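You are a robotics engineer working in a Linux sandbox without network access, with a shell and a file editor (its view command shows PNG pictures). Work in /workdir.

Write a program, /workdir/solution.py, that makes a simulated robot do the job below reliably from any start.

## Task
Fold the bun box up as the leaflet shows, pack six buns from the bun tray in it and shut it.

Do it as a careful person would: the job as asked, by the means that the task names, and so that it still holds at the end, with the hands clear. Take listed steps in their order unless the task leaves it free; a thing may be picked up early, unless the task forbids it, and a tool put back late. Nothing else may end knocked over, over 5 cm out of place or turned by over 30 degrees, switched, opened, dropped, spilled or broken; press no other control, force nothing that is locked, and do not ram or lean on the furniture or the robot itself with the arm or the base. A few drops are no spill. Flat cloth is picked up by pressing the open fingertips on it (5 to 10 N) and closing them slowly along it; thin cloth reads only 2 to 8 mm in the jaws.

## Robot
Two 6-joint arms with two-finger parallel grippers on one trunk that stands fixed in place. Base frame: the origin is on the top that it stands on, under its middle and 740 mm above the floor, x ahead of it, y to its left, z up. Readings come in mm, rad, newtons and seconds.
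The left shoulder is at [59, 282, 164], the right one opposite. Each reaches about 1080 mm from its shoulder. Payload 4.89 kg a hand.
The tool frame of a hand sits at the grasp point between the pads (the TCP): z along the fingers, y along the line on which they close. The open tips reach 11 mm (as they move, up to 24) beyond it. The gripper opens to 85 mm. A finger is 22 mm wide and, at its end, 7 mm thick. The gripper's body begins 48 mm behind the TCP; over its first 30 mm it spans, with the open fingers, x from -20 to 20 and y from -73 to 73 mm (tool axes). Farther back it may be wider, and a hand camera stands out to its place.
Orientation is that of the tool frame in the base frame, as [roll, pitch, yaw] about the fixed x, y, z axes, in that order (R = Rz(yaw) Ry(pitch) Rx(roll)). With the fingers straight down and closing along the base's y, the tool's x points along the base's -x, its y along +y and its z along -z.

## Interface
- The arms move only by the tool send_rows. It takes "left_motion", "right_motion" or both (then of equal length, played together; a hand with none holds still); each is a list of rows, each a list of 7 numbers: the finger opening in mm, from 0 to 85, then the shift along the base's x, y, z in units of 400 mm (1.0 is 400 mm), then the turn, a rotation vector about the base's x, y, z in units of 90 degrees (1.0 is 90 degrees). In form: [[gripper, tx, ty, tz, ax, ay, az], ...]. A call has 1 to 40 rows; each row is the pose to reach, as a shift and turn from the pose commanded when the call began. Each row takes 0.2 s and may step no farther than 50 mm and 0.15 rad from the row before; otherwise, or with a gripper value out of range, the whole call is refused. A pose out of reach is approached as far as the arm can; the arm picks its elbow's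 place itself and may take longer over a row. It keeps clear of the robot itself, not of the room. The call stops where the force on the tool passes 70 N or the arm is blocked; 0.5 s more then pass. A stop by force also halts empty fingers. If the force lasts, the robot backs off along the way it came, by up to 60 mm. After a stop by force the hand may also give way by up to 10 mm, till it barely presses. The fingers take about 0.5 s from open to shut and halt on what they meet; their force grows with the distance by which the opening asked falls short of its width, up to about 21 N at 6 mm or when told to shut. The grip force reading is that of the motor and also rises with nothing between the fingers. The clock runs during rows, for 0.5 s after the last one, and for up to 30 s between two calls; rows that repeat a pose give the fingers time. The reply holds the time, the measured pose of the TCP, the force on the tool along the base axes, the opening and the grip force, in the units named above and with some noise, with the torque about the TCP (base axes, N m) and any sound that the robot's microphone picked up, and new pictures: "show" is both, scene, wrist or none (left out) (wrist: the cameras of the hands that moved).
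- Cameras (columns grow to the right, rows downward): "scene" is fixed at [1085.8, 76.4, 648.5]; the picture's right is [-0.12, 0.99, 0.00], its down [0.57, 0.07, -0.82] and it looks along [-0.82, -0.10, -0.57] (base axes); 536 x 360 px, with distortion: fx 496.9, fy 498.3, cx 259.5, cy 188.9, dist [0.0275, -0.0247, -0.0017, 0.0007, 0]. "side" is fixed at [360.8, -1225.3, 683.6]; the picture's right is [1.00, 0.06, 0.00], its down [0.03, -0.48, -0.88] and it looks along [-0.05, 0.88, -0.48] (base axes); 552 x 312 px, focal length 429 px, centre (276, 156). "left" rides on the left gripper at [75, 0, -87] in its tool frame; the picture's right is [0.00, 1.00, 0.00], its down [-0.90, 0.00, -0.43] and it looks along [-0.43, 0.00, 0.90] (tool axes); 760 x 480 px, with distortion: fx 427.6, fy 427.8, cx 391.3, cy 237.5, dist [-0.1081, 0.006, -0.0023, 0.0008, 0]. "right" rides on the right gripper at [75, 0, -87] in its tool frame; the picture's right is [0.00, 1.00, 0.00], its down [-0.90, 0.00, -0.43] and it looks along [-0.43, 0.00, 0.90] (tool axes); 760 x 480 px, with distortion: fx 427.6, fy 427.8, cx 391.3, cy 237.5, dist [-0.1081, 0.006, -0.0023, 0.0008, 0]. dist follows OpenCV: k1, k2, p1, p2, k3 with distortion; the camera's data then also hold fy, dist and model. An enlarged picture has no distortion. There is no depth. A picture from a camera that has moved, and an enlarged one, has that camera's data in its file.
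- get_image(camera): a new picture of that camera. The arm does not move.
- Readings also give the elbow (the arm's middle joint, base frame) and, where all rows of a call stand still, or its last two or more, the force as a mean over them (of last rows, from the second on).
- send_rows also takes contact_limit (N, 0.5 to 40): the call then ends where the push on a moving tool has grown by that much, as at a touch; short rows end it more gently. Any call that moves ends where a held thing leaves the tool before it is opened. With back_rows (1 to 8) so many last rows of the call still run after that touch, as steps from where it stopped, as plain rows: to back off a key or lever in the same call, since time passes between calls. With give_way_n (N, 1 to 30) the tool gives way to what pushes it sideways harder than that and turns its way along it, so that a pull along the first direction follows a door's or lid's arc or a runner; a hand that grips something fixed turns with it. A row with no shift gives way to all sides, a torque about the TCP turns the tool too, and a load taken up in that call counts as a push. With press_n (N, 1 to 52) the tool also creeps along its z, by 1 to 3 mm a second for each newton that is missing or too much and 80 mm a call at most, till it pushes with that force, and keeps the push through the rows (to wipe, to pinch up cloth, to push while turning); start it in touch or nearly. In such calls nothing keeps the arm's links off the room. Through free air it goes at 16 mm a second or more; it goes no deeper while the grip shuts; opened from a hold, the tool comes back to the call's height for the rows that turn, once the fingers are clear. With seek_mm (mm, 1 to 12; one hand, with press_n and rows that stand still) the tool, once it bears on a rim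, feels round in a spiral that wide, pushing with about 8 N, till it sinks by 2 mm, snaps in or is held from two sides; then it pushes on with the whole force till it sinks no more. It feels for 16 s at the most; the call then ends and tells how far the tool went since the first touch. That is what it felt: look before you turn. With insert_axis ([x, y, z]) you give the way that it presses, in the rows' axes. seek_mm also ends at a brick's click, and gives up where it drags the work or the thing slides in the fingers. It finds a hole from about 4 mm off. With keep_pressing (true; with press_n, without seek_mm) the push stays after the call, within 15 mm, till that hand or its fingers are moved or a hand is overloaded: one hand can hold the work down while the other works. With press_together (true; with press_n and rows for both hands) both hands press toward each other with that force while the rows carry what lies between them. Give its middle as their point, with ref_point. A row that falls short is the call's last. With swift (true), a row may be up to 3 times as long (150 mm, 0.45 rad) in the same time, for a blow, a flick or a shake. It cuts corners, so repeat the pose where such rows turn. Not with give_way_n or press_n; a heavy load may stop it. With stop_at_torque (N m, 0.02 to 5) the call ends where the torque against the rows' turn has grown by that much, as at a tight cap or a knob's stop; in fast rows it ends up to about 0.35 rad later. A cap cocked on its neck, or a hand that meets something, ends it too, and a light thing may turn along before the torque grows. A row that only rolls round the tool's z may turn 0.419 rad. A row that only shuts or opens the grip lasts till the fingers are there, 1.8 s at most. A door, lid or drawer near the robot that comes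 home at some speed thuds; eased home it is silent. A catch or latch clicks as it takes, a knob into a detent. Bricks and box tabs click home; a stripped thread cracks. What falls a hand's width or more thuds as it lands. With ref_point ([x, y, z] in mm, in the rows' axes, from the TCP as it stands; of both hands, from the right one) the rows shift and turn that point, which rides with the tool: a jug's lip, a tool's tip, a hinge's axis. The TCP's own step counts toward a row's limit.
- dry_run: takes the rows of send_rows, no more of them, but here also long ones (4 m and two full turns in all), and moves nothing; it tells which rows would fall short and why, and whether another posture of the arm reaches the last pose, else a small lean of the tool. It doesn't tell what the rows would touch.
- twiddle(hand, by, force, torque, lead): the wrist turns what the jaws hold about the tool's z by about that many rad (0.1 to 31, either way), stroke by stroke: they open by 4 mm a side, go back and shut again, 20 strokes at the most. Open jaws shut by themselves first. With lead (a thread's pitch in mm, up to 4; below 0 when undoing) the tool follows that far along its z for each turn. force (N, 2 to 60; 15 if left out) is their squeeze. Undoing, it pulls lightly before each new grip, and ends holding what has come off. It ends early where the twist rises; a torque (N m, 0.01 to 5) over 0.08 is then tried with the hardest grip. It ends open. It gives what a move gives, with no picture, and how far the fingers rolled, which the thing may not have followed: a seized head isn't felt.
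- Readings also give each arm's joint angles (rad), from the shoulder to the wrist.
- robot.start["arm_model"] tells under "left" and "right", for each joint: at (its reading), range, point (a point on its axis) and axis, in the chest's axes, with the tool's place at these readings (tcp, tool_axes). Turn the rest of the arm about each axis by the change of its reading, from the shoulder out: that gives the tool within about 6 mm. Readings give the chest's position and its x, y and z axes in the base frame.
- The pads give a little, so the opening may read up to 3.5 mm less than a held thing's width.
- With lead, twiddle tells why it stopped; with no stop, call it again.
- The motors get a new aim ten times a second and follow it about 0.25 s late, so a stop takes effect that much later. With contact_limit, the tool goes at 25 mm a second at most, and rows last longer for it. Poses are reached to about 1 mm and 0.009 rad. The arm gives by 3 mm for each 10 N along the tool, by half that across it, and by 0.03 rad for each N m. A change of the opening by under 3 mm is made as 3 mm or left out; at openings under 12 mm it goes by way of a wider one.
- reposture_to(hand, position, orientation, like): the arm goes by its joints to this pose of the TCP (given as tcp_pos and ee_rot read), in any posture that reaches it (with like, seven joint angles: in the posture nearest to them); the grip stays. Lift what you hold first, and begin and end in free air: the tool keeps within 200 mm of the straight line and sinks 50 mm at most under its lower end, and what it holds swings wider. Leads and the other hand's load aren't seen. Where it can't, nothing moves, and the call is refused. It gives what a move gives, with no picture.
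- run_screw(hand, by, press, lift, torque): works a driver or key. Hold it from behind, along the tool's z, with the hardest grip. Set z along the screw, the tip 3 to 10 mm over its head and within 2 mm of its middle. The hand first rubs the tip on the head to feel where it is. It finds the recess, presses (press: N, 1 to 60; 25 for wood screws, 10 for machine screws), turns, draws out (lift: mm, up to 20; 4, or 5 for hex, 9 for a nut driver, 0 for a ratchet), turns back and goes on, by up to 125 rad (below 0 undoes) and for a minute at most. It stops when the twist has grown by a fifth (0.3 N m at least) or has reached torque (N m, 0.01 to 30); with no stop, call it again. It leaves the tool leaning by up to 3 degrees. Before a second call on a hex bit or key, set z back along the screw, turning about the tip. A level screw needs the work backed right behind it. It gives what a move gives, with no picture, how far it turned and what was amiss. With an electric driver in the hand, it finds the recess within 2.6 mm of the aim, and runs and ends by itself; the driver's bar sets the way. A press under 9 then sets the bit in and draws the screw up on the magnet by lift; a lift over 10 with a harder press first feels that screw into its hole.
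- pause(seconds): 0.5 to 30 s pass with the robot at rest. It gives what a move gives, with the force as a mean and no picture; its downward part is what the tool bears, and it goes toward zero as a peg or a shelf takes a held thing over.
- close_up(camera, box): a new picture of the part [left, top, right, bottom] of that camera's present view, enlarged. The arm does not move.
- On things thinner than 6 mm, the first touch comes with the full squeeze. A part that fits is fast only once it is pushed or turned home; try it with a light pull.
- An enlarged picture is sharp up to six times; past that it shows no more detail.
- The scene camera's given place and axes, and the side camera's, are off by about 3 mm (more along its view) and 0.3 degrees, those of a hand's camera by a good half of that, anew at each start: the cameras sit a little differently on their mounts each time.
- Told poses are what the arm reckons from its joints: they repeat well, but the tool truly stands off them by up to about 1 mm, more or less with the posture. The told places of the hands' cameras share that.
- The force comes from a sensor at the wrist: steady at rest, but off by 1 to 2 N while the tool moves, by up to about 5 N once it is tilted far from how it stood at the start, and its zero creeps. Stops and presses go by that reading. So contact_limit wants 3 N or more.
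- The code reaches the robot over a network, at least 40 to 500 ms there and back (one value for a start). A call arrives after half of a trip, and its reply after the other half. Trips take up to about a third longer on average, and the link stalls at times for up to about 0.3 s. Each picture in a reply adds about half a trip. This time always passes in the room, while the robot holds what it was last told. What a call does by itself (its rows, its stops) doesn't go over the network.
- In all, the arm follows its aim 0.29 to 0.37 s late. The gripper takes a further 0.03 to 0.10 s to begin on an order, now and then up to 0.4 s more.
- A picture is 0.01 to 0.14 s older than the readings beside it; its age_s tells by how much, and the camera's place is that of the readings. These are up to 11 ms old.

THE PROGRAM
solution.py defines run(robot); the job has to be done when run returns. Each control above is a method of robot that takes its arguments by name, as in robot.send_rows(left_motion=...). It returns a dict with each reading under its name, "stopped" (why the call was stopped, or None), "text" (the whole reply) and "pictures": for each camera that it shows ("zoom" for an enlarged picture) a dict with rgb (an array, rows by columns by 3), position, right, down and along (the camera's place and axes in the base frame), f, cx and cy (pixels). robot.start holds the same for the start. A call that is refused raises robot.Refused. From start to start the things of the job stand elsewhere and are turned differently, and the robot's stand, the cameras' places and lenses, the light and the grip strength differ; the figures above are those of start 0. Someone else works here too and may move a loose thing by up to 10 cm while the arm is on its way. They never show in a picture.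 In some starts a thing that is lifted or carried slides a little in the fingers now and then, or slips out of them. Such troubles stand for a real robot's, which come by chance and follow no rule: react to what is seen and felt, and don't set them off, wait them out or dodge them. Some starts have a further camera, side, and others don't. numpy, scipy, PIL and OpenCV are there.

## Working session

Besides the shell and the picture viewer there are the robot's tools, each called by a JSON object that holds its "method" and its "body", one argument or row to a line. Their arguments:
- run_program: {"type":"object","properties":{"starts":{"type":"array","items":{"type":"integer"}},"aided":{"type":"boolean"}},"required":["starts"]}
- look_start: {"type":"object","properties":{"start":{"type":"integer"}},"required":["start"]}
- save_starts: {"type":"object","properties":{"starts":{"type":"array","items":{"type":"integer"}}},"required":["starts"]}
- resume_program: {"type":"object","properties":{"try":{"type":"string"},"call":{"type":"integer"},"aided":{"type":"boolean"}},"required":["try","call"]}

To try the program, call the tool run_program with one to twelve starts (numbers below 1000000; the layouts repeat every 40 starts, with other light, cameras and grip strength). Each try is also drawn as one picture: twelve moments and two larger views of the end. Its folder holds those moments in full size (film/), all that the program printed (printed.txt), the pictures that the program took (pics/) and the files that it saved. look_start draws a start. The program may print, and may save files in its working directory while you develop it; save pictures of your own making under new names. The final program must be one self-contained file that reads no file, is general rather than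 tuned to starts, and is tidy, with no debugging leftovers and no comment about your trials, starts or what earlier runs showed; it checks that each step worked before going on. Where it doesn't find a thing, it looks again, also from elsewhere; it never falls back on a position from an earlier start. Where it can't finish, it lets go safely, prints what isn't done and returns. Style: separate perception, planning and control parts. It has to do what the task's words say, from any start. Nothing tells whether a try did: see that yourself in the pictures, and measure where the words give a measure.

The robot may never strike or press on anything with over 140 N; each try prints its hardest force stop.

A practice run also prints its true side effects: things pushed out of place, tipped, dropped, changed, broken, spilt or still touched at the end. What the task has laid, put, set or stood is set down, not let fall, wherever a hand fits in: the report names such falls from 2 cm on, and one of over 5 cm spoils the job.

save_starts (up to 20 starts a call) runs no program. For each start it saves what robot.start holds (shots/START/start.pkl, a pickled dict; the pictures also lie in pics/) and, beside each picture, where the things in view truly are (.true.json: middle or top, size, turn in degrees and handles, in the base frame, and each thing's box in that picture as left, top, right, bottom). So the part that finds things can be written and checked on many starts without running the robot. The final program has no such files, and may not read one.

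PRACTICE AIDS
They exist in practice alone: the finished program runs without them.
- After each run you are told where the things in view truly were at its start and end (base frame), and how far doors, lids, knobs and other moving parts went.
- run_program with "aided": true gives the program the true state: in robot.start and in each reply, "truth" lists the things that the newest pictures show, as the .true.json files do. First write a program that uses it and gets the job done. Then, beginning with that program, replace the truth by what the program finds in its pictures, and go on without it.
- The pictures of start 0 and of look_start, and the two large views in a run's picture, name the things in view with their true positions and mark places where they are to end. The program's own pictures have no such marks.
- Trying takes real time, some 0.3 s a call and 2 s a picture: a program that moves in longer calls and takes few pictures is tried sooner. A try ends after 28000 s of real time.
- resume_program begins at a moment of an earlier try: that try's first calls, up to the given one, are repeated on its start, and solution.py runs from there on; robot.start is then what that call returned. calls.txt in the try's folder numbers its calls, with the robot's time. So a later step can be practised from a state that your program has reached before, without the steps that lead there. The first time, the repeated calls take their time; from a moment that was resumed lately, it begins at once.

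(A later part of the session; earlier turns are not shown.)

```bash
cd /workdir && cat src/30_view.py src/32_room.py src/40_room.py
```

```text
# ---------------------------------------------------------------- perception

CARD_TINT = vec(0.17, 0.26)  # log(red / green) and log(green / blue) of the card; a bun has twice that


class View:
    """A picture without distortion. `brown` is 0 on grey things, 1 on card and about 2 on a bun."""

    def __init__(self, picture, blockers, error):
        self.origin = vec(*picture['position'])
        self.axes = np.column_stack([picture[key] for key in ('right', 'down', 'along')])
        self.focal = vec(picture['f'], picture.get('fy', picture['f']))
        self.centre = vec(picture['cx'], picture['cy'])
        self.blockers, self.error = blockers, error
        rgb = np.float32(picture['rgb'])
        if picture.get('dist') is not None:
            K = np.diag([*self.focal, 1])
            K[:2, 2] = self.centre
            rgb = cv2.undistort(rgb, K, vec(*picture['dist']))
        self.size = vec(*rgb.shape[1::-1])
        logs = np.log(cv2.GaussianBlur(rgb, (0, 0), 0.7) + 6)
        self.light = logs.mean(2)
        tint = logs[..., :2] - logs[..., 1:]
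        lit = tint[self.light > np.log(70)]
        low, high = np.percentile(lit.sum(1), (10, 35))
        tint -= np.median(lit[(lit.sum(1) >= low) & (lit.sum(1) <= high)], 0)
        self.brown = np.float32(np.minimum(tint.sum(2) / CARD_TINT.sum(),
                                           tint[..., 0] / CARD_TINT[0] + 0.4))

    def project(self, points, mount=np.zeros(6)):
        """Pixels of points; mount shifts and turns the camera in its own axes."""
        p = (points - self.origin) @ self.axes - mount[:3]
        p = p - np.cross(np.radians(mount[3:]), p)
        return p[..., :2] / np.maximum(p[..., 2:], 10) * self.focal + self.centre

    def frames(self, pixels):
        return ((pixels > 3) & (pixels < self.size - 4)).all(-1)

    def sees(self, points):
        """Which points are in the picture and not hidden by the robot."""
        seen = self.frames(self.project(points)) & ((points - self.origin) @ self.axes[:, 2] > 30)
        ends = points[seen][:, None]
        rays = Capsules(ends * 0 + self.origin, ends, vec(0))
        seen[seen] = clearance(rays, self.blockers) > 4
        return seen

    def from_above(self, image, height, step):
        """An image as it lies on a level plane, and where it shows that plane."""
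        seen = np.uint8(self.sees(table_grid(height, 10)))
        pixels = self.project(table_grid(height, step))
        seen = cv2.resize(cv2.erode(seen, None), pixels.shape[1::-1]) > 0
        return sample(image, pixels), seen & self.frames(pixels)


TABLE_LOW, TABLE_HIGH = vec(-500, -800), vec(900, 800)


def table_grid(height, step):
    """Points over the robot's surroundings, indexed by x and y."""
    x, y = np.meshgrid(*(np.arange(low + step / 2, high, step)
                         for low, high in zip(TABLE_LOW, TABLE_HIGH)), indexing='ij')
    return np.stack([x, y, 0 * x + height], -1)


def sample(image, pixels):
    pixels = np.float32(np.clip(pixels, -9, 9999))
    return cv2.remap(image, pixels[..., 0], pixels[..., 1], cv2.INTER_LINEAR,
                     borderMode=cv2.BORDER_REPLICATE)


def box_solids(spot, folds):
    """The corners of each panel."""
    return [to_world(spot, np.vstack([on_panel(frame, PANELS[name].outline, level)
                                      for level in (0, CARD)]))
            for name, frame in panel_frames(folds).items()]


def filled(shape, clouds):
    mask = np.zeros(shape, np.uint8)
    for cloud in clouds:
        hull = cv2.convexHull(np.int32(np.clip(cloud, -5000, 5000) * 8))
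        cv2.fillConvexPoly(mask, hull, 1, shift=3)
    return mask


def search_box(views, folds, near=(200, 0), yaws=range(0, 360, 5)):
    """The spot at which the box's shape covers the card in the views best."""
    step, half = 5, 90
    maps = []
    for view in views:
        brown, seen = view.from_above(view.brown, CARD, step)
        maps.append(np.float32(np.clip(1 - 2.5 * abs(brown - 1), -1, 1) * seen))
    best = (-np.inf, None)
    for yaw in yaws:
        solids, score = box_solids((*near, yaw), folds), 0
        for view, card in zip(views, maps):
            eye = view.origin
            shadows = [eye + (s - eye) * (eye[2] - CARD) / np.maximum(eye[2] - s[:, 2:], 40)
                       for s in solids]
            inside = filled((2 * half + 1,) * 2, [(s[:, 1::-1] - near[::-1]) / step + half
                                                  for s in shadows])
            pattern = 2 * np.float32(inside) - cv2.dilate(inside, np.ones((11, 11)))
            score = score + cv2.filter2D(card, -1, pattern, borderType=cv2.BORDER_CONSTANT)
        at = np.unravel_index(score.argmax(), score.shape)
        best = max(best, (score[at], (*(TABLE_LOW + (vec(*at) + 0.5) * step), yaw)))
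    return vec(*best[1])


OUTLINES = {name: along_outline(panel.outline, 6) for name, panel in PANELS.items()}


def outline_points(spot, folds):
    """Points along the panels' edges: on the underside, on the top, and a little farther along."""
    parts = []
    for name, frame in panel_frames(folds).items():
        points, ways = OUTLINES[name]
        parts.append([on_panel(frame, points, 0), on_panel(frame, points, CARD),
                      on_panel(frame, points + ways, 0)])
    return to_world(spot, np.concatenate(parts, 1))


def silhouette(view, spot, folds, mount):
    """The edge points that stand against the background: level, index, pixel and outward normal."""
    points = outline_points(spot, folds)
    under, top, farther = pixels = view.project(points, mount)
    mask = filled(view.brown.shape, [view.project(s, mount) for s in box_solids(spot, folds)])
    index = np.tile(np.flatnonzero(view.sees(points[1])), 2)
    normal = unit(farther - under)[index, ::-1] * vec(1, -1)
    normal[len(index) // 2:] *= -1
    level = np.int_(dot((top - under)[index], normal) > 0)
    at = pixels[level, index]
    if not len(at):
        return level, index, at, normal
    beside = at[:, None] + normal[:, None] * vec(2.5, 5, 8)[:, None]
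    keep = (sample(mask, beside) == 0).all(1) & view.frames(beside).all(1)
    return level[keep], index[keep], at[keep], normal[keep]


def edge_offsets(view, at, normal, reach):
    """How far out along each normal the card ends, and whether it does so within reach."""
    steps = np.arange(-reach - 3, reach + 4.)
    line = at[:, None] + normal[:, None] * steps[:, None]
    brown = np.clip(sample(view.brown, line), 0, 1.2)
    inner, outer = (brown[:, :-6] + brown[:, 1:-5]) / 2, (brown[:, 5:-1] + brown[:, 6:]) / 2
    drop = (inner - outer) * (inner > 0.7) * (outer < 0.6) * view.frames(line[:, 3:-3])
    slope = brown[:, 2:-4] - brown[:, 4:-2]
    best = (drop * (1 + slope) * (1 - 0.3 * abs(steps[3:-3]) / reach)).argmax(1)
    rows = np.arange(len(at))
    window = brown[rows[:, None], best[:, None] + np.arange(1, 6)]
    share = (window - outer[rows, best, None]) / np.maximum(drop[rows, best, None], 0.1)
    return steps[best + 3] + share.sum(1) - 2.5, drop[rows, best] > 0.35


Fit = namedtuple('Fit', 'spot folds share error')


def fit_box(views, spot, folds, loose, reaches=(24, 16, 8, 4, 3)):
    """Fits the box's silhouette to the views. `loose` tells how far each free fold may be off."""
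    names, size = list(loose), 3 + len(loose)
    start = np.concatenate([spot, [folds.get(name, 0) for name in names], np.zeros(6 * len(views))])
    spread = np.concatenate([(40, 40, 15), list(loose.values())]
                            + [np.repeat((view.error, view.error / 10), 3) for view in views])
    state = start.copy()

    def shape(values):
        return values[:3], {**folds, **dict(zip(names, values[3:]))}

    for reach in reaches:
        nudged = [outline_points(*shape(state[:size] + 0.1 * e)) for e in np.eye(size)]
        points = outline_points(*shape(state[:size]))
        slopes, misses, wanted = [np.zeros((0, len(state)))], [np.zeros(0)], 0
        for i, view in enumerate(views):
            own = slice(size + 6 * i, size + 6 * i + 6)
            level, index, at, normal = silhouette(view, *shape(state[:size]), state[own])
            if not len(at):
                continue
            offset, found = edge_offsets(view, at, normal, reach)
            moved = [view.project(p[level, index], state[own]) for p in nudged]
            moved += [view.project(points[level, index], state[own] + 0.1 * e) for e in np.eye(6)]
            slope = np.zeros((len(at), len(state)))
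            slope[:, np.r_[:size, own]] = dot(np.array(moved) - at, normal).T / 0.1
            slopes.append(slope[found])
            misses.append(offset[found])
            wanted += len(at)
        slope, miss = np.vstack(slopes), np.concatenate(misses)
        change = np.zeros(len(state))
        for scale in (reach, reach / 2, reach / 4, reach / 4):
            weight = 1 / (1 + ((miss - slope @ change) / scale) ** 2) ** 2 / reach ** 2
            doubt = np.linalg.inv(slope.T * weight @ slope + np.diag(spread ** -2.))
            change = doubt @ (slope.T * weight @ miss + (start - state) / spread ** 2)
        state += change
    share = np.sum(abs(miss - slope @ change) < 2) / (wanted + 10)
    return Fit(*shape(state[:size]), share, np.sqrt(doubt[0, 0] + doubt[1, 1] + 4 * doubt[2, 2]))


def shows_rather(views, spot, folds, instead):
    """From -1 to 1: how much more the views show the box with these folds than with the others."""
    votes = [np.zeros(0)]
    for view in views:
        one, two = (filled(view.brown.shape, [view.project(s) for s in box_solids(spot, shape)])
                    for shape in (folds, instead))
        for shape, mask, sign in ((folds, one > two, 1), (instead, two > one, -1)):
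            points = outline_points(spot, shape)[1]
            points = np.vstack([points, (points + np.roll(points, 5, 0)) / 2])
            points = points[view.sees(points)]
            if len(points):
                pixels = view.project(points)[:, None] + 4 * heading(np.arange(0, 360, 60))[:, :2]
                telling = (sample(cv2.erode(np.uint8(mask), None), pixels) > 0) & view.frames(pixels)
                votes.append(sign * np.sign(sample(view.brown, pixels)[telling] - 0.55) / view.error)
    votes = np.concatenate(votes)
    return votes.sum() / (abs(votes).sum() + 5)
def bun_map(views, step):
    """From above: 1 where the views show a bun, -1 where they show none, 0 where none sees."""
    total, count = 0, 0.2
    for view in views:
        brown, seen = view.from_above(view.brown, 20, step)
        total, count = total + np.clip(3 * (brown - 1.3), -1, 1) * seen, count + seen
    return np.float32(total / count)


def bun_scores(views, step):
    """From above: up to 1 where a bun-coloured disc of a bun's size lies."""
    span = np.arange(-14, 15) * step
    radius = np.hypot(*np.meshgrid(span, span))
    disc, ring = radius < BUN_RADIUS - 2, abs(radius - BUN_RADIUS - 10) < 5
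    pattern = 0.6 * disc / disc.sum() - 0.4 * ring / ring.sum()
    return cv2.filter2D(bun_map(views, step), -1, pattern)


def search_tray(views):
    """The tray's spot, from the pattern of its buns, and how clearly each bun shows."""
    step, best = 4, (-np.inf,)
    scores = bun_scores(views, step)
    for yaw in range(0, 180, 2):
        shifts = np.int_(np.round(to_world((0, 0, yaw), TRAY_PLACES)[:, :2] / step))
        each = np.array([np.roll(scores, -shift, (0, 1)) for shift in shifts])
        total = np.maximum(each, 0).sum(0)
        i, j = np.unravel_index(total.argmax(), total.shape)
        best = max(best, (total[i, j], i, j, yaw, list(each[:, i, j])))
    return vec(*(TABLE_LOW + (vec(*best[1:3]) + 0.5) * step), best[3]), vec(*best[4])


def find_buns(views, least=0.45):
    """The places of all buns that the views show."""
    step, buns = 3, []
    scores = bun_scores(views, step)
    while scores.max() > least:
        i, j = np.unravel_index(scores.argmax(), scores.shape)
        buns.append(vec(*(TABLE_LOW + (vec(i, j) + 0.5) * step), 0))
        cv2.circle(scores, (int(j), int(i)), 14, -1, -1)
    return buns


# The middles of the leaflet's pictures, and of the white between them: across and up the board.
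LEAFLET_PICTURES = [(u, v) for u in (-150, -50, 52, 153) for v in (135, 226)] + [
    (-148, 50), (-25, 47), (130, 45)]
LEAFLET_WHITE = [(u, v) for u in (-197, -101, 1, 103, 197) for v in (110, 185, 262)] + [
    (-88, 25), (-85, 75), (60, 25), (60, 65), (193, 45), (0, 292), (100, 292)]


def on_leaflet(points):
    u, v = np.transpose(points)
    return np.stack([u, v * sin(LEAFLET_LEAN), v * cos(LEAFLET_LEAN)], -1)


def spots_near(spot, across, along, turned):
    """A grid of spots round this one, over these ranges in its own frame."""
    grid = np.array(list(itertools.product(range(-across, across + 1, 20),
                                           range(-along, along + 1, 20), [0])))
    return np.vstack([to_world(spot, grid) + (spot[2] + yaw) * UP
                      for yaw in range(-turned, turned + 1, 5)])


def search_leaflet(views, spots):
    """The spot of the leaflet's foot, near one of these spots, and how well it matches."""
    marks = on_leaflet(LEAFLET_PICTURES + LEAFLET_WHITE)
    pictures = len(LEAFLET_PICTURES)
    browns = [cv2.GaussianBlur(np.clip(view.brown, 0, 1), (0, 0), 2) for view in views]

    def scores(spots):
        points = dot(yaw_matrix(spots[:, 2])[:, None], marks[:, None]) + (spots * vec(1, 1, 0))[:, None]
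        total = 0
        for view, brown in zip(views, browns):
            pixels = view.project(points)
            seen, value = view.frames(pixels), sample(brown, pixels)
            means = [(value * seen)[:, part].sum(1) / (seen[:, part].sum(1) + 1e-6)
                     for part in (slice(pictures), slice(pictures, None))]
            facing = dot(view.origin - spots * vec(1, 1, 0), heading(spots[:, 2] - 90)) > -150
            total = total + (means[0] - means[1]) * facing * np.minimum(
                seen[:, :pictures].sum(1), seen[:, pictures:].sum(1) / 2)
        return total

    for size in (1, 0.4, 0.15):
        found = np.concatenate([scores(part) for part in np.array_split(spots, 4)])
        best = spots[np.argsort(-found)[:12]]
        spots = (best[:, None] + size * vec(10, 10, 2.5) * list(
            itertools.product((-1, 0, 1), repeat=3))).reshape(-1, 3)
    return best[0], found.max()


def search_table_edge(views, leaflet, on_table):
    """The table's front edge: the line that the views agree on at the table's height.

    Gives a spot on the edge with y toward the wall, and how clearly the edge shows.
    """
    step, best = 2, (-np.inf, None)
    maps = []
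    for view in views:
        light, seen = view.from_above(view.light, 0, step)
        brown = view.from_above(view.brown, 0, step)[0]
        bare = cv2.erode(np.uint8(seen & (brown < 0.6)), np.ones((7, 7)))
        maps.append(np.dstack([light / 0.06, brown / 0.15, bare]).astype(np.float32))
    along = np.arange(-700, 700, 8)
    for yaw in leaflet[2] + np.arange(-32, 32, 0.5):
        inward = heading(yaw + 90)
        foot = leaflet[:2] @ inward[:2]
        offsets = np.arange(foot - 720, min(foot - 480, np.min(on_table @ inward)), 2)
        if len(offsets) < 5:
            continue
        points = along[:, None] * heading(yaw) + offsets[:, None, None] * inward
        cells = ((points[..., :2] - TABLE_LOW) / step - 0.5)[..., ::-1]
        total = 0
        for view, image in zip(views, maps):
            strip = sample(image, cells)
            bare = strip[1:-1, :, 2] * np.all(cells[1:-1] > 0, -1)
            contrast = norm(cv2.blur((strip[2:] - strip[:-2])[..., :2], (9, 1)))
            votes = ((np.minimum(contrast, 1) - 0.4) * bare).sum(1)
            total = total + cv2.dilate(votes, np.ones(1 + 2 * int(view.error))).ravel()
        best = max(best, (total.max(), (*(offsets[1 + total.argmax()] * inward[:2]), yaw)))
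    return vec(*best[1]), best[0]
# ---------------------------------------------------------------- planning: the room

TABLE_DEPTH = 890
ARMS_APART = 8
MAP_STEP = 3
PASSING_OUT, PASSING_HEIGHTS = (280, 310, 340, 420, 520, 620), (150, 210, 280, 350)


def grown(group, by):
    return group._replace(r=group.r + by)


def lying(spot, group):
    return Capsules(to_world(spot, group.a), to_world(spot, group.b), group.r)


def rectangle_distance(spot, points, middle, half):
    beyond = abs(to_local(spot, points)[..., :2] - middle) - half
    return norm(np.maximum(beyond, 0)) + np.minimum(beyond.max(-1), 0)


def box_capsules(folds):
    """The edges and diagonals of the panels that stand off the table, in the box frame."""
    items = [((0, 0, -50), (0, 0, -50), 0)]
    for name, frame in panel_frames(folds).items():
        corners = on_panel(frame, PANELS[name].outline)
        if corners[:, 2].max() > 8 and name != 'rim':
            items += [(corners[i - 1], corners[i], 2) for i in range(len(corners))]
            items += [(corners[i], corners[i + 2], 2) for i in range(2)]
    return capsules(*items)


def box_points(*shapes):
    """Points along the box's edges in each of these shapes, in the box frame."""
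    points = np.vstack([on_panel(frame, np.vstack([along_outline(PANELS[name].outline, 35)[0],
                                                   PANELS[name].outline]))
                        for folds in shapes for name, frame in panel_frames(folds).items()])
    return points[np.unique(np.round(points / (12, 12, 45) + (0, 0, 0.4)), axis=0,
                            return_index=True)[1]]


def bun_capsule(bun):
    return capsules((bun + 10 * UP, bun + 10 * UP, BUN_RADIUS + 3))


class Room:
    """What the arms and the box have to keep clear of. A margin below 0 is too close."""

    def __init__(self, edge, leaflet, tray, buns, home=None):
        """`home` is the leaflet's own place, which is kept free while it stands elsewhere."""
        self.edge, self.leaflet, self.tray, self.buns = edge, leaflet, tray, buns
        self.home = leaflet if home is None else home
        across = LEAFLET_HALF_WIDTH - 10
        self.board = lying(leaflet, capsules(*[(*on_leaflet([(-across, v), (across, v)]), 42)
                                               for v in np.linspace(20, LEAFLET_LENGTH - 15, 6)]))
        self.free = self.free_maps()
        self.caution = 0  # grows while the controller finds the arms too close
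        self.swings = dict.fromkeys(HANDS, (-180, 180))
        self.swings = {hand: self.swing_range(hand) for hand in HANDS}

    def having(self, **changes):
        return Room(**{'edge': self.edge, 'leaflet': self.leaflet, 'tray': self.tray,
                       'buns': self.buns, 'home': self.home, **changes})

    def swing_range(self, hand):
        """How far an arm can swing to each side before the room stops it."""
        stances = np.array([[[(SIDE[hand] * -10 + way * bearing, out, height, 0, 0, 0)
                              for bearing in range(0, 160, 2)]
                             for out, height in itertools.product(PASSING_OUT, PASSING_HEIGHTS)]
                            for way in (-1, 1)], float)
        arm = Arm(hand, posed(hand, stances, 0))
        passed = arm.swing[np.minimum.accumulate(self.arm_margin(arm), -1) > 0]
        return passed.min(initial=0), passed.max(initial=0)

    def inside(self, points):
        """How far points lie in from the table's front edge."""
        return to_local(self.edge, points)[..., 1]

    def things(self, but=None):
        """The tray, the buns and the leaflet, as what a hand may not touch; but for one of them."""
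        rim = vec(*(TRAY_HALF - 4), 6) * [(1, 1, 1), (1, -1, 1), (-1, -1, 1), (-1, 1, 1)]
        things = [lying(self.tray, capsules(*[(rim[i - 1], rim[i], 11) for i in range(4)]))]
        things += [bun_capsule(bun) for bun in self.buns if bun is not but]
        return join(*things, *[self.board] * (but is not self.board))

    def leaflet_margin(self, body):
        """How far the shoulder and the upper arm are from the leaflet and the room behind it."""
        up = body.b[..., 1, :] - body.a[..., 1, :]
        points = [body.a[..., 0, :], body.b[..., 0, :], body.a[..., 1, :] + up / 6,
                  body.a[..., 1, :] + up / 3]
        x, y, z = np.moveaxis(to_local(self.leaflet, points), -1, 0)
        outside = np.stack([z * sin(LEAFLET_LEAN) - y * cos(LEAFLET_LEAN),
                            abs(x) - LEAFLET_HALF_WIDTH,
                            y * sin(LEAFLET_LEAN) + z * cos(LEAFLET_LEAN) - LEAFLET_LENGTH], -1)
        return (norm(np.maximum(outside, 0)) + np.minimum(outside.max(-1), 0)).min(0) - 62

    def arm_margin(self, arm, things=None):
        body = arm.body
        depth = np.maximum(self.inside(body.a), self.inside(body.b)) + body.r
        height = (np.minimum(body.a[..., 2], body.b[..., 2]) - body.r)[..., WRIST:FINGERS]
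        fixed = join(grown(MAST, 10), grown(PEDESTAL[other(arm.hand)], 20))
        low, high = self.swings[arm.hand]
        return np.minimum.reduce([
            8 * np.minimum(arm.swing - low, high - arm.swing) + 10,
            arm.own_margin() - 6 - self.caution / 2, TABLE_DEPTH - 15 - depth.max(-1), height.min(-1),
            self.leaflet_margin(body), clearance(some(body, slice(2, None)), fixed),
            clearance(some(body, slice(2, HAND)), self.board),
            clearance(some(body, slice(HAND, None)), things or self.things())])

    def free_maps(self):
        """From above: the margin of card that lies flat, stands as a wall, or stands higher.

        Flat card slides under the robot's feet.
        """
        at = table_grid(0, MAP_STEP)
        flat = np.minimum.reduce([
            rectangle_distance(self.tray, at, 0, TRAY_HALF) - 8, TABLE_DEPTH - 20 - self.inside(at),
            *(rectangle_distance(spot, at, (0, 100), (LEAFLET_HALF_WIDTH, 100)) - 25
              for spot in (self.leaflet, self.home))])
        base = np.minimum(*(norm(at[..., :2] - shoulder[:2]) for shoulder in SHOULDER.values()))
        wall = np.minimum.reduce([flat, norm(at) - 60, norm(at + 60 * X) - 70, base - 88])
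        return np.stack([flat, wall, np.minimum(wall, base - 215)])

    def box_margin(self, spots, points):
        """The margin of the box's points at each of the spots."""
        at = (points[:, 0] + 1j * points[:, 1]) * np.exp(1j * np.radians(spots[:, 2:]))
        cells = [np.clip(np.int_((part + spots[:, i:i + 1] - TABLE_LOW[i]) / MAP_STEP),
                         0, self.free.shape[1 + i] - 1) for i, part in enumerate((at.real, at.imag))]
        return self.free[(np.digitize(points[:, 2], (5, 90)), *cells)].min(1)

    def support(self, spots, points):
        """How far the outermost of these points of the box frame lies inside the table's edge."""
        at = dot(yaw_matrix(spots[:, 2])[:, None], np.asarray(points, float)[..., None, :])
        return self.inside(at + (spots * (1, 1, 0))[:, None]).min(-1)
```

```bash
cd /workdir && cat src/42_ways.py
```

```text
# ---------------------------------------------------------------- planning: the ways of the hands
# Each class below is one way for a hand to do one step, in the box frame. Its `poses` mark out
# the room that the hand needs; the first of them hovers over the start.

HOVER = 175
STANDING = {'wall': 91, 'ear': 86, 'wing': 92, 'flap': 54}


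def hover(pose, height=HOVER):
    return pose._replace(p=vec(*pose.p[:2], max(height, pose.p[2])))


def leaning(toward, degrees):
    """The way that the fingers point when the hand leans toward a side."""
    return DOWN * cos(degrees) - toward * sin(degrees)


class Way:
    poses = None
    cost = 0
    holding = 28  # newtons with which the other hand has to press the box down
    alone = 0  # how many of the poses come before the other hand joins in
    bears = np.zeros((1, 3))  # points that need the table under them
    line = None  # a point on the line along which the hand pushes, and the line's normal
    touch = None  # where the fingertip comes down, and the card's edge beside it

    def beside(self, hold):
        """How far the push passes by the place at which the other hand holds."""
        return abs((hold.point - self.line[0]) @ self.line[1]) if self.line else 0


class Swing(Way):
    """A shut fingertip bears on the free edge of a flat panel and swings it round its crease."""

    def __init__(self, name, radius, peak, offset, closing, lean):
        self.out, self.radius, self.peak = PANELS[name].out, radius, peak
        along = np.cross(UP, self.out)
        self.crease = self.out * PANELS[name].hinge + offset + 1.3 * UP
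        self.R = tool_axes(leaning(along, lean), turn(UP, closing) @ along)
        deep, wide = (11, 7) if closing % 180 == 0 else (7, 11)
        self.corner = (self.R[:, 2] * tip_reach(0) - self.out * deep
                       + np.sign(lean) * wide * leaning(along, lean - 90))
        edge = self.crease + self.out * radius
        self.start = self.bearing(edge + 8 * self.out + 4 * UP)
        self.poses = stack([hover(self.start), self.start, self.at(60, radius),
                            self.at(peak, radius), hover(self.at(100, radius + 12))])
        self.cost = 3 * abs(lean) + 25 * (closing % 180 > 0)
        self.bears, self.line = self.crease[None], (self.crease, along)
        self.touch = (edge + (8 + deep) * self.out, edge)

    def bearing(self, point):
        """The pose with the fingertip's leading lower corner at a point."""
        return Pose(point - self.corner, self.R, 0)

    def at(self, angle, radius):
        return self.bearing(self.crease + radius * (self.out * cos(angle) + UP * sin(angle))
                            + 1.3 * (self.out * sin(angle) - UP * cos(angle)))


class FrontSwing(Swing):
    """The front wall is swung up and its top rolled over; the jaws then pinch the inner wall in."""

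    TUCK = ((-5, 38, -82), (-5, 38, -82), (5, 38, -82), (12, 39, -81), (20, 40, -79), (30, 42, -77),
            (38, 43, -76.5), (45, 44, -76.5), (52, 48, -76.5), (61, 54, -76.5), (61, 54, -76.5))
    holding = 40

    def __init__(self, offset, closing):
        super().__init__('front', 105.5, 90, offset, closing, 0)
        self.cost, self.x = 0, offset[0]
        self.poses = stack([hover(self.start), self.start, self.at(50, 105), self.at(90, 105),
                            self.rolled_over(80), self.jaws(-82, -29, 57), self.jaws(-77, -39, 5),
                            hover(self.jaws(-83, -58, 5))])

    def jaws(self, outer, inner, height, gap=None):
        """The pose with the pads at these two places along y."""
        wide = inner - outer
        return Pose(vec(self.x, (outer + inner) / 2, height + tip_reach(wide)), self.R,
                    wide if gap is None else gap)

    def raised(self, angle):
        return shifted(self.at(angle, 105.5 - angle / 45), 2.5 * Y)

    def rolled_over(self, angle, gap=0):
        radius = 52 - angle / 22.5
        inner = -78.5 + radius * sin(angle) - 1.5 * cos(angle)
        return self.jaws(inner - gap, inner, 52.5 + radius * cos(angle) + 1.5 * sin(angle))

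    def tucked(self, angle, radius, outer):
        """One finger outside the front wall, the other on the inner wall, which hangs at this angle."""
        return self.jaws(outer, -67 + radius * cos(angle) + 1.5 * sin(angle),
                         52.5 - radius * sin(angle) + 1.5 * cos(angle))


class BackSwing(Swing):
    """A fingertip that leans back bears on the flap, and swings the lid and the back wall up as one."""

    def __init__(self, offset, closing):
        super().__init__('back', 197, 109, offset, closing, 0)
        self.R, self.corner = turn(X, -22) @ self.R, turn(X, -22) @ self.corner
        self.start = self.at(3, 228)
        self.poses = stack([hover(self.start), self.start, self.at(3, 197), self.at(45, 195),
                            self.at(80, 194), self.at(109, 193), hover(self.at(52, 222), 260)])
        self.bears = np.array([self.crease, self.crease - 100 * Y])
        self.line = self.touch = None


class EarPush(Way):
    """The side of a shut fingertip turns an ear in, low down and past its place."""

    BEHIND, PEAK, CLEAR = -62, 144, 68

    def __init__(self, sx, sy, flip):
        self.crease, self.out, self.inward = vec(99 * sx, 71 * sy, 9), sy * Y, -sx * X
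        self.flip = flip
        self.poses = stack([hover(self.at(self.BEHIND))]
                           + [self.at(angle) for angle in (self.BEHIND, -20, 0, 20, 40, 60, 90, 144)]
                           + [hover(self.at(self.CLEAR))])

    def behind(self, angle):
        return self.out * sin(angle) - self.inward * cos(angle)

    def at(self, angle):
        normal = self.behind(angle)
        z = unit(DOWN - 0.1 * normal)
        R = tool_axes(z, np.cross(z, self.flip * self.behind(np.clip(angle, -20, 90))))
        beside = CARD / 2 + 11 * abs(normal @ R[:, 0]) + 7 * abs(normal @ R[:, 1])
        return tip_at(self.crease + 38 * self.behind(angle + 90) + beside * normal, R)


class LidPush(Way):
    """The open jaws straddle the lid: the rear finger lays it over, the front one tucks the flap."""

    DRAW_IN = ((-88, 82), (-78, 79), (-68, 77), (-56, 74), (-56, 74), (-57, 71), (-57, 71), (-60, 68),
               (-60, 68), (-63, 65), (-63, 65), (-63, 65))
    PRESS = ((-67, 60), (-80, 56), (-83, 51), (-83, 51))
    alone = 3

    def __init__(self, flip, folds):
        self.R = tool_axes(DOWN, flip * Y)
        self.wall, self.lid = folds['back'], folds['back'] + folds['lid']
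        self.start = shifted(self.laying(self.lid), 28 * Y)
        self.poses = stack([hover(self.start, 265), self.start, self.laying(125), self.laying(160),
                            self.before(-56 - Backstop.AHEAD, 74),
                            self.before(-83 - Backstop.AHEAD, 51), hover(self.before(-100, 51))])
        self.bears = np.array([(x, y, 0) for x in (-90, 90) for y in (-90, 65)])

    def laying(self, lid):
        """The back wall comes up first, while the lid goes over to this angle from the table."""
        return self.behind(np.interp(lid, (self.lid, min(self.lid + 60, 160)), (self.wall, 90)), lid,
                           np.interp(lid, (51, 93, 112, 140), (122, 125, 125, 120)))

    def behind(self, wall, lid, radius):
        """The rear finger on the lid's outside; both angles are from the table."""
        tip = (vec(0, 74, 1.5) + 50.5 * vec(0, cos(wall), sin(wall))
               + radius * vec(0, cos(lid), sin(lid)) + 1.5 * vec(0, sin(lid), -cos(lid)))
        return tip_at(tip - 42.5 * Y, self.R, 85)

    def before(self, y, z):
        """The front finger's inner tip at this place."""
        return tip_at(vec(0, y + 42.5, z), self.R, 85)


class Pack(Way):
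    """The jaws set the buns down, with the fingers in the gaps between them."""

    PLACES = np.array([(x, y, CARD) for y in (32, -23) for x in (-58, 58, 0)], float)

    def __init__(self, closing):
        self.R = tool_axes(DOWN, heading(closing))
        self.poses = stack([hover(around_bun(vec(0, -23, 0), self.R), 130)]
                           + [around_bun(place, self.R) for place in self.PLACES])
        self.bears = np.array([(x, y, 0) for x in (-70, 70) for y in (-45, 55)])


def around_bun(bun, R):
    return tip_at(vec(*bun[:2], 12), R, 52)


class Hold(Way):
    """The shut fingertips press a flat panel down on the table."""

    def __init__(self, point, toward, lean, closing):
        self.point = vec(*point, CARD)
        self.down = tip_at(self.point, tool_axes(leaning(heading(toward), lean),
                                                 heading(toward + closing)))
        self.above = shifted(self.down, (5 + 11 * sin(lean)) * UP)
        self.poses = stack([hover(self.down, 125), self.down])
        self.cost, self.bears = abs(lean - 15), self.point[None]


class Pinch(Way):
    """The jaws pinch a standing wall."""

    def __init__(self, point, across, lean, height):
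        R = tool_axes(leaning(np.cross(UP, across), lean), across)
        self.down = tip_at(vec(*point, height), R)._replace(gap=36)
        self.poses = stack([hover(self.down, 125), self.down])
        self.lean, self.cost = lean, 2 * abs(lean)


class Drag(Way):
    """The open fingertips press on the flat blank and take it along."""

    def __init__(self, y, closing):
        self.down = tip_at(vec(0, y, CARD), tool_axes(DOWN, heading(closing)), 60)
        self.poses = stack([hover(self.down, 125), self.down])
        self.lean, self.cost = 0, abs(y - 30) / 2


class LeafletGrip(Way):
    """The jaws pinch a side edge of the leaflet; the poses are in the leaflet's frame."""

    def __init__(self, side, height, slant, flip):
        along = on_leaflet([(-side * cos(slant), -sin(slant))])[0]
        R = tool_axes(along, flip * np.cross(X, on_leaflet([(0, 1)])[0]))
        self.down = tip_at(on_leaflet([(side * (LEAFLET_HALF_WIDTH - 25), height)])[0], R)._replace(gap=60)
        self.poses = stack([shifted(self.down, -85 / cos(slant) * along), self.down])


class Backstop(Way):
    """The corner of a shut fingertip stands behind the back wall."""

    AHEAD = 16  # the box may slide under the push on its lid; it is pushed on to this far ahead

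    def __init__(self, flip, back, lean):
        self.R = turn(X, -back) @ tool_axes(leaning(X, lean), flip * Y)
        self.wall = vec(0, 74 + 7 * cos(back), 41)
        self.poses = stack([hover(self.at(45), 150), self.at(45), self.at(-self.AHEAD)])
        self.cost = abs(lean) + back - 30

    def at(self, behind):
        return tip_at(self.wall + behind * Y, self.R)


class Step:
    """The ways to work and to hold for one step, and which of them go together."""

    def __init__(self, name, works, holds, before, after, between=()):
        self.name, self.works, self.after = name, works, {**before, **after}
        self.points = box_points(before, self.after, *({**before, **shape} for shape in between))
        walls = join(box_capsules(before), box_capsules(self.after))
        self.holds = [hold for hold in holds if not isinstance(hold, Hold)
                      or clearance(hand_capsules(hold.poses), walls).min() > 6]
        if self.holds:
            self.holding = stack([hold.poses for hold in self.holds])
            self.pairs = [self.partners(work) for work in works]

    def partners(self, work):
        holding = hand_capsules(self.holding)
        apart = [clearance(holding, hand_capsules(Pose(*pose))).min(1) for pose in zip(*work.poses)]
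        fits = np.min(apart[work.alone:], 0) > ARMS_APART
        return np.flatnonzero(fits & [work.beside(hold) <= 31 for hold in self.holds])

    def only(self, work, hold):
        step = copy.copy(self)
        step.works = [work]
        if hold:
            step.holds, step.holding, step.pairs = [hold], stack([hold.poses]), [[0]]
        return step


def holds_at(xs, ys):
    return [Hold(point, toward, lean, closing) for point in itertools.product(xs, ys)
            for toward in range(0, 360, 45) for lean in (12, 24, 36)
            for closing in range(0, 360, 90)]


def swings(name, radius, peak, offsets):
    return [Swing(name, radius, peak, offset, closing, lean) for offset in offsets
            for closing in (0, 180) for lean in (0, -18, 18)]


def pinches(walls, height):
    return [Pinch(point, flip * across, lean, height) for point, across in walls
            for flip in (1, -1) for lean in (0, -25, 25)]


def grips_of(folds):
    """The ways to take the box along."""
    walls = [((99 * sx, 0), X) for side, sx in SIDES.items() if f'{side} wall' in folds]
    walls += [((0, -70.5), Y)] * ('inner' in folds)
    return pinches(walls, 36) or [Drag(y, closing) for y in (-20, 30, 80)
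                                  for closing in range(0, 360, 90)]


def make_step(name, folds):
    """The step that folds this panel when the box has these folds."""
    words = name.split()
    sx, kind = SIDES.get(words[0]), words[-1]
    if kind == 'wall':
        ears = {f'{words[0]} {end} ear': -33 for end in ENDS}
        return Step(name, swings(name, 50.5, 160, [y * Y for y in (0, -35, 35)]),
                    holds_at((-55 * sx, -30 * sx), (-30, 0, 30)), folds,
                    {name: STANDING[kind], **ears}, [{name: 10}, {name: 50}])
    if kind == 'ear':
        return Step(name, [EarPush(sx, ENDS[words[1]], flip) for flip in (1, -1)],
                    holds_at((-50 * sx, 0, 50 * sx), (-40, 30, 100)), folds, {name: STANDING[kind]})
    if kind == 'front':
        return Step(name, [FrontSwing(x * X, closing) for x in (0, -15, 15) for closing in (90, 270)],
                    holds_at((-30, 0, 30), (25, 35)), folds,
                    {'front': 90, 'rim': 85, 'inner': 95}, [{name: 5}, {name: 50}])
    if kind == 'wing':
        return Step(name, swings(name, 44, 155, [y * Y for y in (205, 220)]),
                    holds_at((-50 * sx, -25 * sx), (180, 200, 220)), folds,
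                    {name: STANDING[kind]}, [{name: 10}])
    if kind == 'flap':
        return Step(name, swings(name, 42, 106, [x * X for x in (0, -35, 35)]),
                    holds_at((-30, 0, 30), (160, 175)), folds, {name: STANDING[kind]}, [{name: 10}])
    if kind == 'back':
        return Step(name, [BackSwing(x * X, closing) for x in (0, -30, 30) for closing in (0, 180)],
                    pinches([((x, -70.5), Y) for x in (0, -45, 45)], 28), folds,
                    {'back': 44, 'lid': 9}, [{name: 5}, {name: 25}])
    if kind == 'bun':
        return Step(name, [Pack(closing) for closing in range(45, 360, 90)], [], folds, {})
    return Step(name, [LidPush(flip, folds) for flip in (1, -1)],
                [Backstop(flip, back, lean) for flip in (1, -1) for back in (30, 42)
                 for lean in (0, -25, 25)], folds, {'back': 89, 'lid': 90, 'flap': 88})
```

```bash
cd /workdir && cat src/44_plan.py src/46_route.py
```

```text
# ---------------------------------------------------------------- planning: where the box goes

Choice = namedtuple('Choice', 'cost step index hand work hold')
Carry = namedtuple('Carry', 'hand grip path')

STEADY = [(0, -10, 0), (0, 50, 0)]  # the box's weight bears between these points


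def tight(margin):
    """The cost of a narrow margin."""
    return 4 * np.maximum(20 - margin, 0)


def rows_of(pose, index):
    return Pose(*(field[index] for field in pose))


def arm_rows(arm, index):
    return Capsules(arm.body.a[index], arm.body.b[index], arm.body.r)


def each_placed(spots, pose):
    """Like placed, but with poses of their own for each spot."""
    M = yaw_matrix(spots[:, 2])[:, None]
    return Pose(dot(M, pose.p[..., None, :]) + (spots * (1, 1, 0))[:, None], M @ pose.R, pose.gap)


def work_margin(room, spots, hand, work):
    """The margin of one arm that goes one way, with the box at each of the spots."""
    margin = room.support(spots, work.bears) - 12
    if work.touch:
        finger, edge = (room.support(spots, [point]) for point in work.touch)
        margin = np.minimum(margin, 4 * np.maximum(finger - 4, -8 - np.maximum(finger, edge)))
    for part in (slice(2), slice(2, None)):
        open_ = np.flatnonzero(margin > 0)
        if len(open_):
            arm = Arm(hand, placed(spots[open_], rows_of(work.poses, part)))
            margin[open_] = np.minimum(margin[open_], room.arm_margin(arm).min(1))
    return margin


def with_holds(room, step, hand, spots, options, spare, random, tries=2500):
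    """Pairs options (spot, work, margin) with ways for the other hand to hold the box."""
    s, w, margin = options
    each = max(1, tries // len(s))
    o, h = np.array([(i, k) for i in range(len(s))
                     for k in random.permutation(step.pairs[w[i]])[:each]], int).reshape(-1, 2).T
    holder = Arm(other(hand), each_placed(spots[s[o]], rows_of(step.holding, h)))
    bears = np.array([hold.bears[0] for hold in step.holds])[h, None]
    margin = np.minimum.reduce([margin[o], room.arm_margin(holder).min(1),
                                room.support(spots[s[o]], bears) - 25])
    worker = Arm(hand, each_placed(spots[s], stack([step.works[k].poses for k in w])))
    first = step.works[0].alone
    for i, j in [(first, 0)] + [(i, -1) for i in range(first, worker.roll.shape[1])]:
        left = np.flatnonzero(margin > spare)
        apart = arm_clearance(arm_rows(worker, (o[left], i)), arm_rows(holder, (left, j)))
        margin[left] = np.minimum(margin[left], apart - ARMS_APART - room.caution)
    return [(s[o[k]], w[o[k]], margin[k], step.holds[h[k]]) for k in np.flatnonzero(margin > spare)]


def choose(room, step, hands, spots, costs, spare, random):
    """The cheapest way to do a step with the box at one of the spots, or None."""
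    place = room.box_margin(spots, step.points)
    usable = np.flatnonzero(place > spare - 5)
    choices = []
    for hand in hands if len(usable) else ():
        options = [(s, w, margin, None) for w, work in enumerate(step.works)
                   for s, margin in zip(usable, work_margin(room, spots[usable], hand, work))
                   if margin > spare]
        if options and step.holds:
            columns = [np.array(column) for column in list(zip(*options))[:3]]
            options = with_holds(room, step, hand, spots, columns, spare, random)
        for s, w, margin, hold in options:
            cost = costs[s] + step.works[w].cost + tight(min(margin, place[s] + 10))
            if hold:
                cost += hold.cost + step.works[w].beside(hold) / 2
            choices.append(Choice(cost, step, s, hand, step.works[w], hold))
    return cheapest(choices)


def cheapest(choices):
    return min(filter(None, choices), key=lambda choice: choice.cost, default=None)


class Moves:
    """The spots that the box can be slid to from where it lies, and the way to each."""

    CELL = vec(25, 25, 5)

    def __init__(self, room, spot, folds):
        self.room, self.grips = room, grips_of(folds)
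        turns = np.arange(-36, 36) if folds else [0]
        cells = np.stack(np.meshgrid(np.arange(-20, 21), np.arange(-20, 21), turns), -1).reshape(-1, 3)
        spots, home = spot + cells * self.CELL, ~cells.any(1)
        margin = np.minimum(room.support(spots, STEADY) - 40, 700 - norm(spots[:, :2]))
        margin[margin > -20] = np.minimum(margin[margin > -20],
                                          room.box_margin(spots[margin > -20], box_points(folds)))
        keep = (margin > min(0, margin[home][0] - 1)) | home
        self.spots, self.margin = spots[keep], np.maximum(margin[keep], 1)
        self.links = self.link(cells[keep])
        self.costs = np.where(home[keep], 0, np.inf)
        self.near = np.isfinite(self.spread(self.costs, self.margin)[0])
        self.legs = {}

    def link(self, cells):
        """The pairs of neighbouring cells, and how far they lie apart."""
        cells = cells - cells.min(0) + 1
        number = np.full(cells.max(0) + 2, -1)
        number[tuple(cells.T)] = np.arange(len(cells))
        if number.shape[2] > 3:
            number[..., 0], number[..., -1] = number[..., -2], number[..., 1]
        links = []
        for way in itertools.product((-1, 0, 1), repeat=3):
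            ahead = number[tuple((cells + way).T)]
            there = np.flatnonzero(ahead >= 0)
            links.append((there, ahead[there], 0 * there + norm(self.CELL * way * (1, 1, 3)) / 4))
        return [np.concatenate(column) for column in zip(*links)]

    def spread(self, costs, margin):
        """The least cost of each spot from starts with these costs, and the spot before it."""
        one, two, length = self.links
        free, starts, count = margin[two] > 0, np.flatnonzero(np.isfinite(costs)), len(costs)
        weights = np.r_[length[free] * (1 + tight(margin[two[free]]) / 40), costs[starts] + 100]
        graph = csr_matrix((weights, (np.r_[one[free], 0 * starts + count], np.r_[two[free], starts])),
                           (count + 1,) * 2)
        return [found[:count] for found in dijkstra(graph, indices=count, return_predecessors=True)]

    def extend(self, leans):
        """Adds the spots that one more leg reaches, with a grip that leans so. Gives the new ones."""
        before, legs = self.costs.copy(), dict(self.legs)
        taken = np.flatnonzero(np.isfinite(before))
        for hand, grip in itertools.product(HANDS, self.grips):
            if grip.lean not in leans:
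                continue
            starts, margin = before + grip.cost, self.margin * self.near
            arm = Arm(hand, placed(self.spots[taken], grip.poses))
            starts[taken[self.room.arm_margin(arm).min(1) < 0]] = np.inf
            if np.isinf(starts).all():
                continue
            arm = Arm(hand, placed(self.spots[self.near], grip.down))
            margin[self.near] = np.minimum(margin[self.near], self.room.arm_margin(arm))
            costs, previous = self.spread(starts, margin)
            better = np.flatnonzero(costs < self.costs)
            self.costs[better] = costs[better]
            self.legs.update(dict.fromkeys(better, (hand, grip, previous, legs)))
        new = np.flatnonzero(np.isinf(before) & np.isfinite(self.costs))
        return new[np.argsort(self.costs[new])]

    def carries(self, index):
        found, legs = [], self.legs
        while index in legs:
            hand, grip, previous, legs = legs[index]
            path = [index]
            while previous[path[0]] < len(previous):
                path.insert(0, previous[path[0]])
            found, index = [Carry(hand, grip, self.spots[path])] + found, path[0]
        return found


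def plan_step(room, spot, folds, steps, hands, random):
    """One of the steps and the way to do it, with the carries that have to come first."""
    best = cheapest(choose(room, step, hands, spot[None], [0], 0, random) for step in steps)
    if best and best.cost < 120:
        return best, []
    moves, index = Moves(room, spot, folds), None
    for leans in ([0], [0, -25, 25], [0, -25, 25]):
        order = moves.extend(leans)
        order = order[random.random(len(order)) < 250 / np.arange(1, len(order) + 1) ** 0.8]
        for part in np.array_split(order, 1 + len(order) // 150):
            if not len(part) or best and best.cost < moves.costs[part[0]] + 40:
                break
            for step in steps:
                choice = choose(room, step, hands, moves.spots[part], moves.costs[part], 5, random)
                if choice and (not best or choice.cost < best.cost):
                    best, index = choice, part[choice.index]
        if best:
            return best, moves.carries(index)
    raise NoRoom(f'no room for the {steps[0].name}')


def still_fits(room, spot, choice, random):
    step = choice.step.only(choice.work, choice.hold)
    return bool(choose(room, step, [choice.hand], spot[None], [0], -5, random))


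def leaflet_aside(room):
    """Where the leaflet leaves the nearer shoulder free to swing, and by how much more it then can."""
    hand = min(HANDS, key=lambda hand: norm(SHOULDER[hand][:2] - room.leaflet[:2]))
    away = -np.sign(to_local(room.leaflet, SHOULDER[hand])[0]) * heading(room.leaflet[2])
    spots = [room.leaflet + shift * away for shift in (60, 85, 110, 135, 160)]
    gains = [np.ptp(room.having(leaflet=spot).swings[hand]) - np.ptp(room.swings[hand]) for spot in spots]
    enough = next(spot for spot, gain in zip(spots, gains) if gain > max(gains) - 3)
    return enough + 20 * away, max(gains)


def plan_leaflet_grip(room, things, goal):
    """The hand and the grip with which to slide the leaflet to a goal."""
    there, options = room.having(leaflet=goal), []
    for hand, side, height, slant, flip in itertools.product(
            HANDS, (-1, 1), (170, 220, 265), (30, 42, 54), (1, -1)):
        grip = LeafletGrip(side, height, slant, flip)
        margin = min(each.arm_margin(Arm(hand, placed(each.leaflet, grip.poses)), things).min()
                     for each in (room, there))
        options.append((min(margin, 30) + slant / 10 - height / 50, margin, hand, grip))
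    _, margin, hand, grip = max(options, key=lambda option: option[0])
    if margin < 0:
        raise NoRoom('no hand can take the leaflet')
    return hand, grip


def plan_looks(room, things, now, point):
    """Hands and poses from which a hand's camera looks down on a point, the best first."""
    options = []
    for hand in HANDS:
        Rs = [tool_axes(DOWN, heading(yaw)) for yaw in range(0, 360, 30)]
        aside = [(distance, distance * heading(way)) for distance in (0, 60, 120, 180)
                 for way in range(0, 360, 45 if distance else 360)]
        poses = stack([Pose(vec(*point[:2], 240 + distance / 2) + shift + 45 * R[:, 0], R, 85)
                       for distance, shift in aside for R in Rs])
        arm = Arm(hand, poses)
        costs = (np.repeat([distance for distance, _ in aside], len(Rs)) + norm(poses.p - now[hand].p) / 10
                 + abs(arm.roll - stance_of(hand, now[hand])[5]) / 6)
        costs[room.arm_margin(arm, things) < 15] = np.inf
        options += [(costs[i], hand, rows_of(poses, i)) for i in np.argsort(costs)[:1] if costs[i] < np.inf]
    return [option[1:] for option in sorted(options, key=lambda option: option[0])]
# ---------------------------------------------------------------- planning: routes through the air

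ROUTE_STEP = vec(40, 40, 40, 0.1, 0.1, 6)  # of the TCP in three directions, the tilts and the roll


def along_route(corners):
    """Stances close enough together to be rows. The arm gets time to reach each corner."""
    stances = [corners[0]]
    for one, two in zip(corners, corners[1:]):
        change = (two - one) / ROUTE_STEP
        change[0] *= np.radians(max(one[1], two[1]))
        turned = norm(change[3:5]) + abs(change[5]) + abs(two[0] - one[0]) / ROUTE_STEP[5]
        count = int(np.ceil(max(norm(change[:3]), 0.8 * turned) - 0.01))
        stances += list(np.linspace(one, two, count + 1)[1:]) + [two] * (count > 0)
    return np.array(stances)


def detours(one, two, random):
    """Corners of routes from one stance to another, the plainest first."""
    yield [one, two]
    routes = []
    for height, out in itertools.product((0, *PASSING_HEIGHTS), (0, *PASSING_OUT)):
        lifted = [np.r_[end[:2], max(end[2], height), end[3:]] for end in (one, two)]
        passing = [vec(end[0], out, *end[2:3], 0, 0, end[5]) if out else end for end in lifted]
        routes.append([one, lifted[0], *passing, lifted[1], two])
        for roll in (one[5], two[5], 0):
            routes.append([one, lifted[0], *(np.r_[end[:5], roll] for end in passing), lifted[1], two])
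    yield from sorted(routes, key=lambda corners: len(along_route(corners)))
    for _ in range(150):
        vias = [vec(end[0], 450, 270, 0, 0, 0) + vec(25, 170, 110, 0.4, 0.4, 140)
                * random.uniform(-1, 1, 6) for end in (one, two)]
        yield [one, *vias, two]


def plan_route(room, things, hand, start, goal, obstacle, random):
    """The poses that take a hand past the other arm, which stands still; None if there is no way."""
    def margins(poses):
        arm = Arm(hand, poses)
        return np.minimum(room.arm_margin(arm, things),
                          arm_clearance(arm.body, obstacle) - ARMS_APART - room.caution)

    ends = margins(stack([start._replace(gap=goal.gap), goal]))
    if ends[1] < -12:
        return None
    best = (0, None)
    for corners in detours(stance_of(hand, start), stance_of(hand, goal), random):
        poses = posed(hand, along_route(corners), goal.gap)
        margin, rows = margins(poses), np.arange(len(poses.gap))
        least = np.minimum(ends[0] + 3 * rows, ends[1] + 3 * np.maximum(rows[::-1] - 1, 0)) - 3
        spare = np.where(margin < np.minimum(least, 15), margin, 15).min()
        if spare > best[0]:
            best = spare, [Pose(*pose) for pose in zip(*poses)][1:] + [goal]
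        if spare >= 15:
            break
    return best[1]


def parking(room, things, hand, pose, busy):
    """Poses in which an arm is well out of the way of `busy`, the nearest first."""
    now = stance_of(hand, pose)
    stances = np.array([(bearing, out, height, 0, 0, np.clip(now[5], -120, 120))
                        for bearing in range(-120, 121, 15) for out in (380, 500)
                        for height in (220, 330)], float)
    poses = posed(hand, stances, pose.gap)
    arm = Arm(hand, poses)
    apart = arm_clearance(arm.body, busy)
    costs = [len(along_route([now, stance])) for stance in stances] - np.minimum(apart, 150) / 20
    free = (room.arm_margin(arm, things) > 15) & (apart > 40)
    return [rows_of(poses, i) for i in np.argsort(costs) if free[i]]


def swept(hand, poses):
    """The capsules of an arm at all of these poses."""
    body = Arm(hand, poses).body
    count = body.a[..., 0, 0].size
    return Capsules(body.a.reshape(-1, 3), body.b.reshape(-1, 3), np.tile(body.r, count))


def plan_travel(room, things, now, goals, random):
    """Legs (hand, poses), one after the other, that take each hand to the first of its goal poses.

    A hand without goals makes way for all of the other's.
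    """
    def legs(stops):
        at, found = dict(now), []
        for hand, goal in stops:
            if goal is not at[hand]:
                obstacle = Arm(other(hand), at[other(hand)]).body
                found.append((hand, plan_route(room, things, hand, at[hand], goal, obstacle, random)))
                if not found[-1][1]:
                    return None
            at[hand] = goal
        return found

    ends = {hand: [rows_of(poses, 0)] for hand, poses in goals.items()}
    for idle in set(HANDS) - set(goals):
        busy = swept(other(idle), goals[other(idle)])
        clear = arm_clearance(Arm(idle, now[idle]).body, busy) > 30
        ends[idle] = [now[idle]] * int(clear) + parking(room, things, idle, now[idle], busy)[:12:3]
    pairs = [dict(zip(HANDS, pair)) for pair in itertools.product(*(ends[hand] for hand in HANDS))]
    plans = [[(first, pair[first]), (other(first), pair[other(first)])]
             for pair in pairs for first in HANDS]
    for stops in plans[:2 * len(pairs)]:
        (first, goal), (second, _) = stops
        busy = swept(first, stack([now[first], goal]))
        plans += [[(second, aside)] + stops
                  for aside in parking(room, things, second, now[second], busy)[:15:5]]
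    for stops in plans:
        found = legs(stops)
        if found is not None:
            return found
    raise NoRoom('no way for the arms')


def plan_waiting(room, things, hand, goal, busy, obstacle, random):
    """Where a hand can wait clear of `busy`, and its route from there to a goal."""
    for pose in parking(room, things, hand, goal, busy)[:10]:
        if route := plan_route(room, things, hand, pose, goal, obstacle, random):
            return pose, route
    raise Trouble('no way for the second hand')
```

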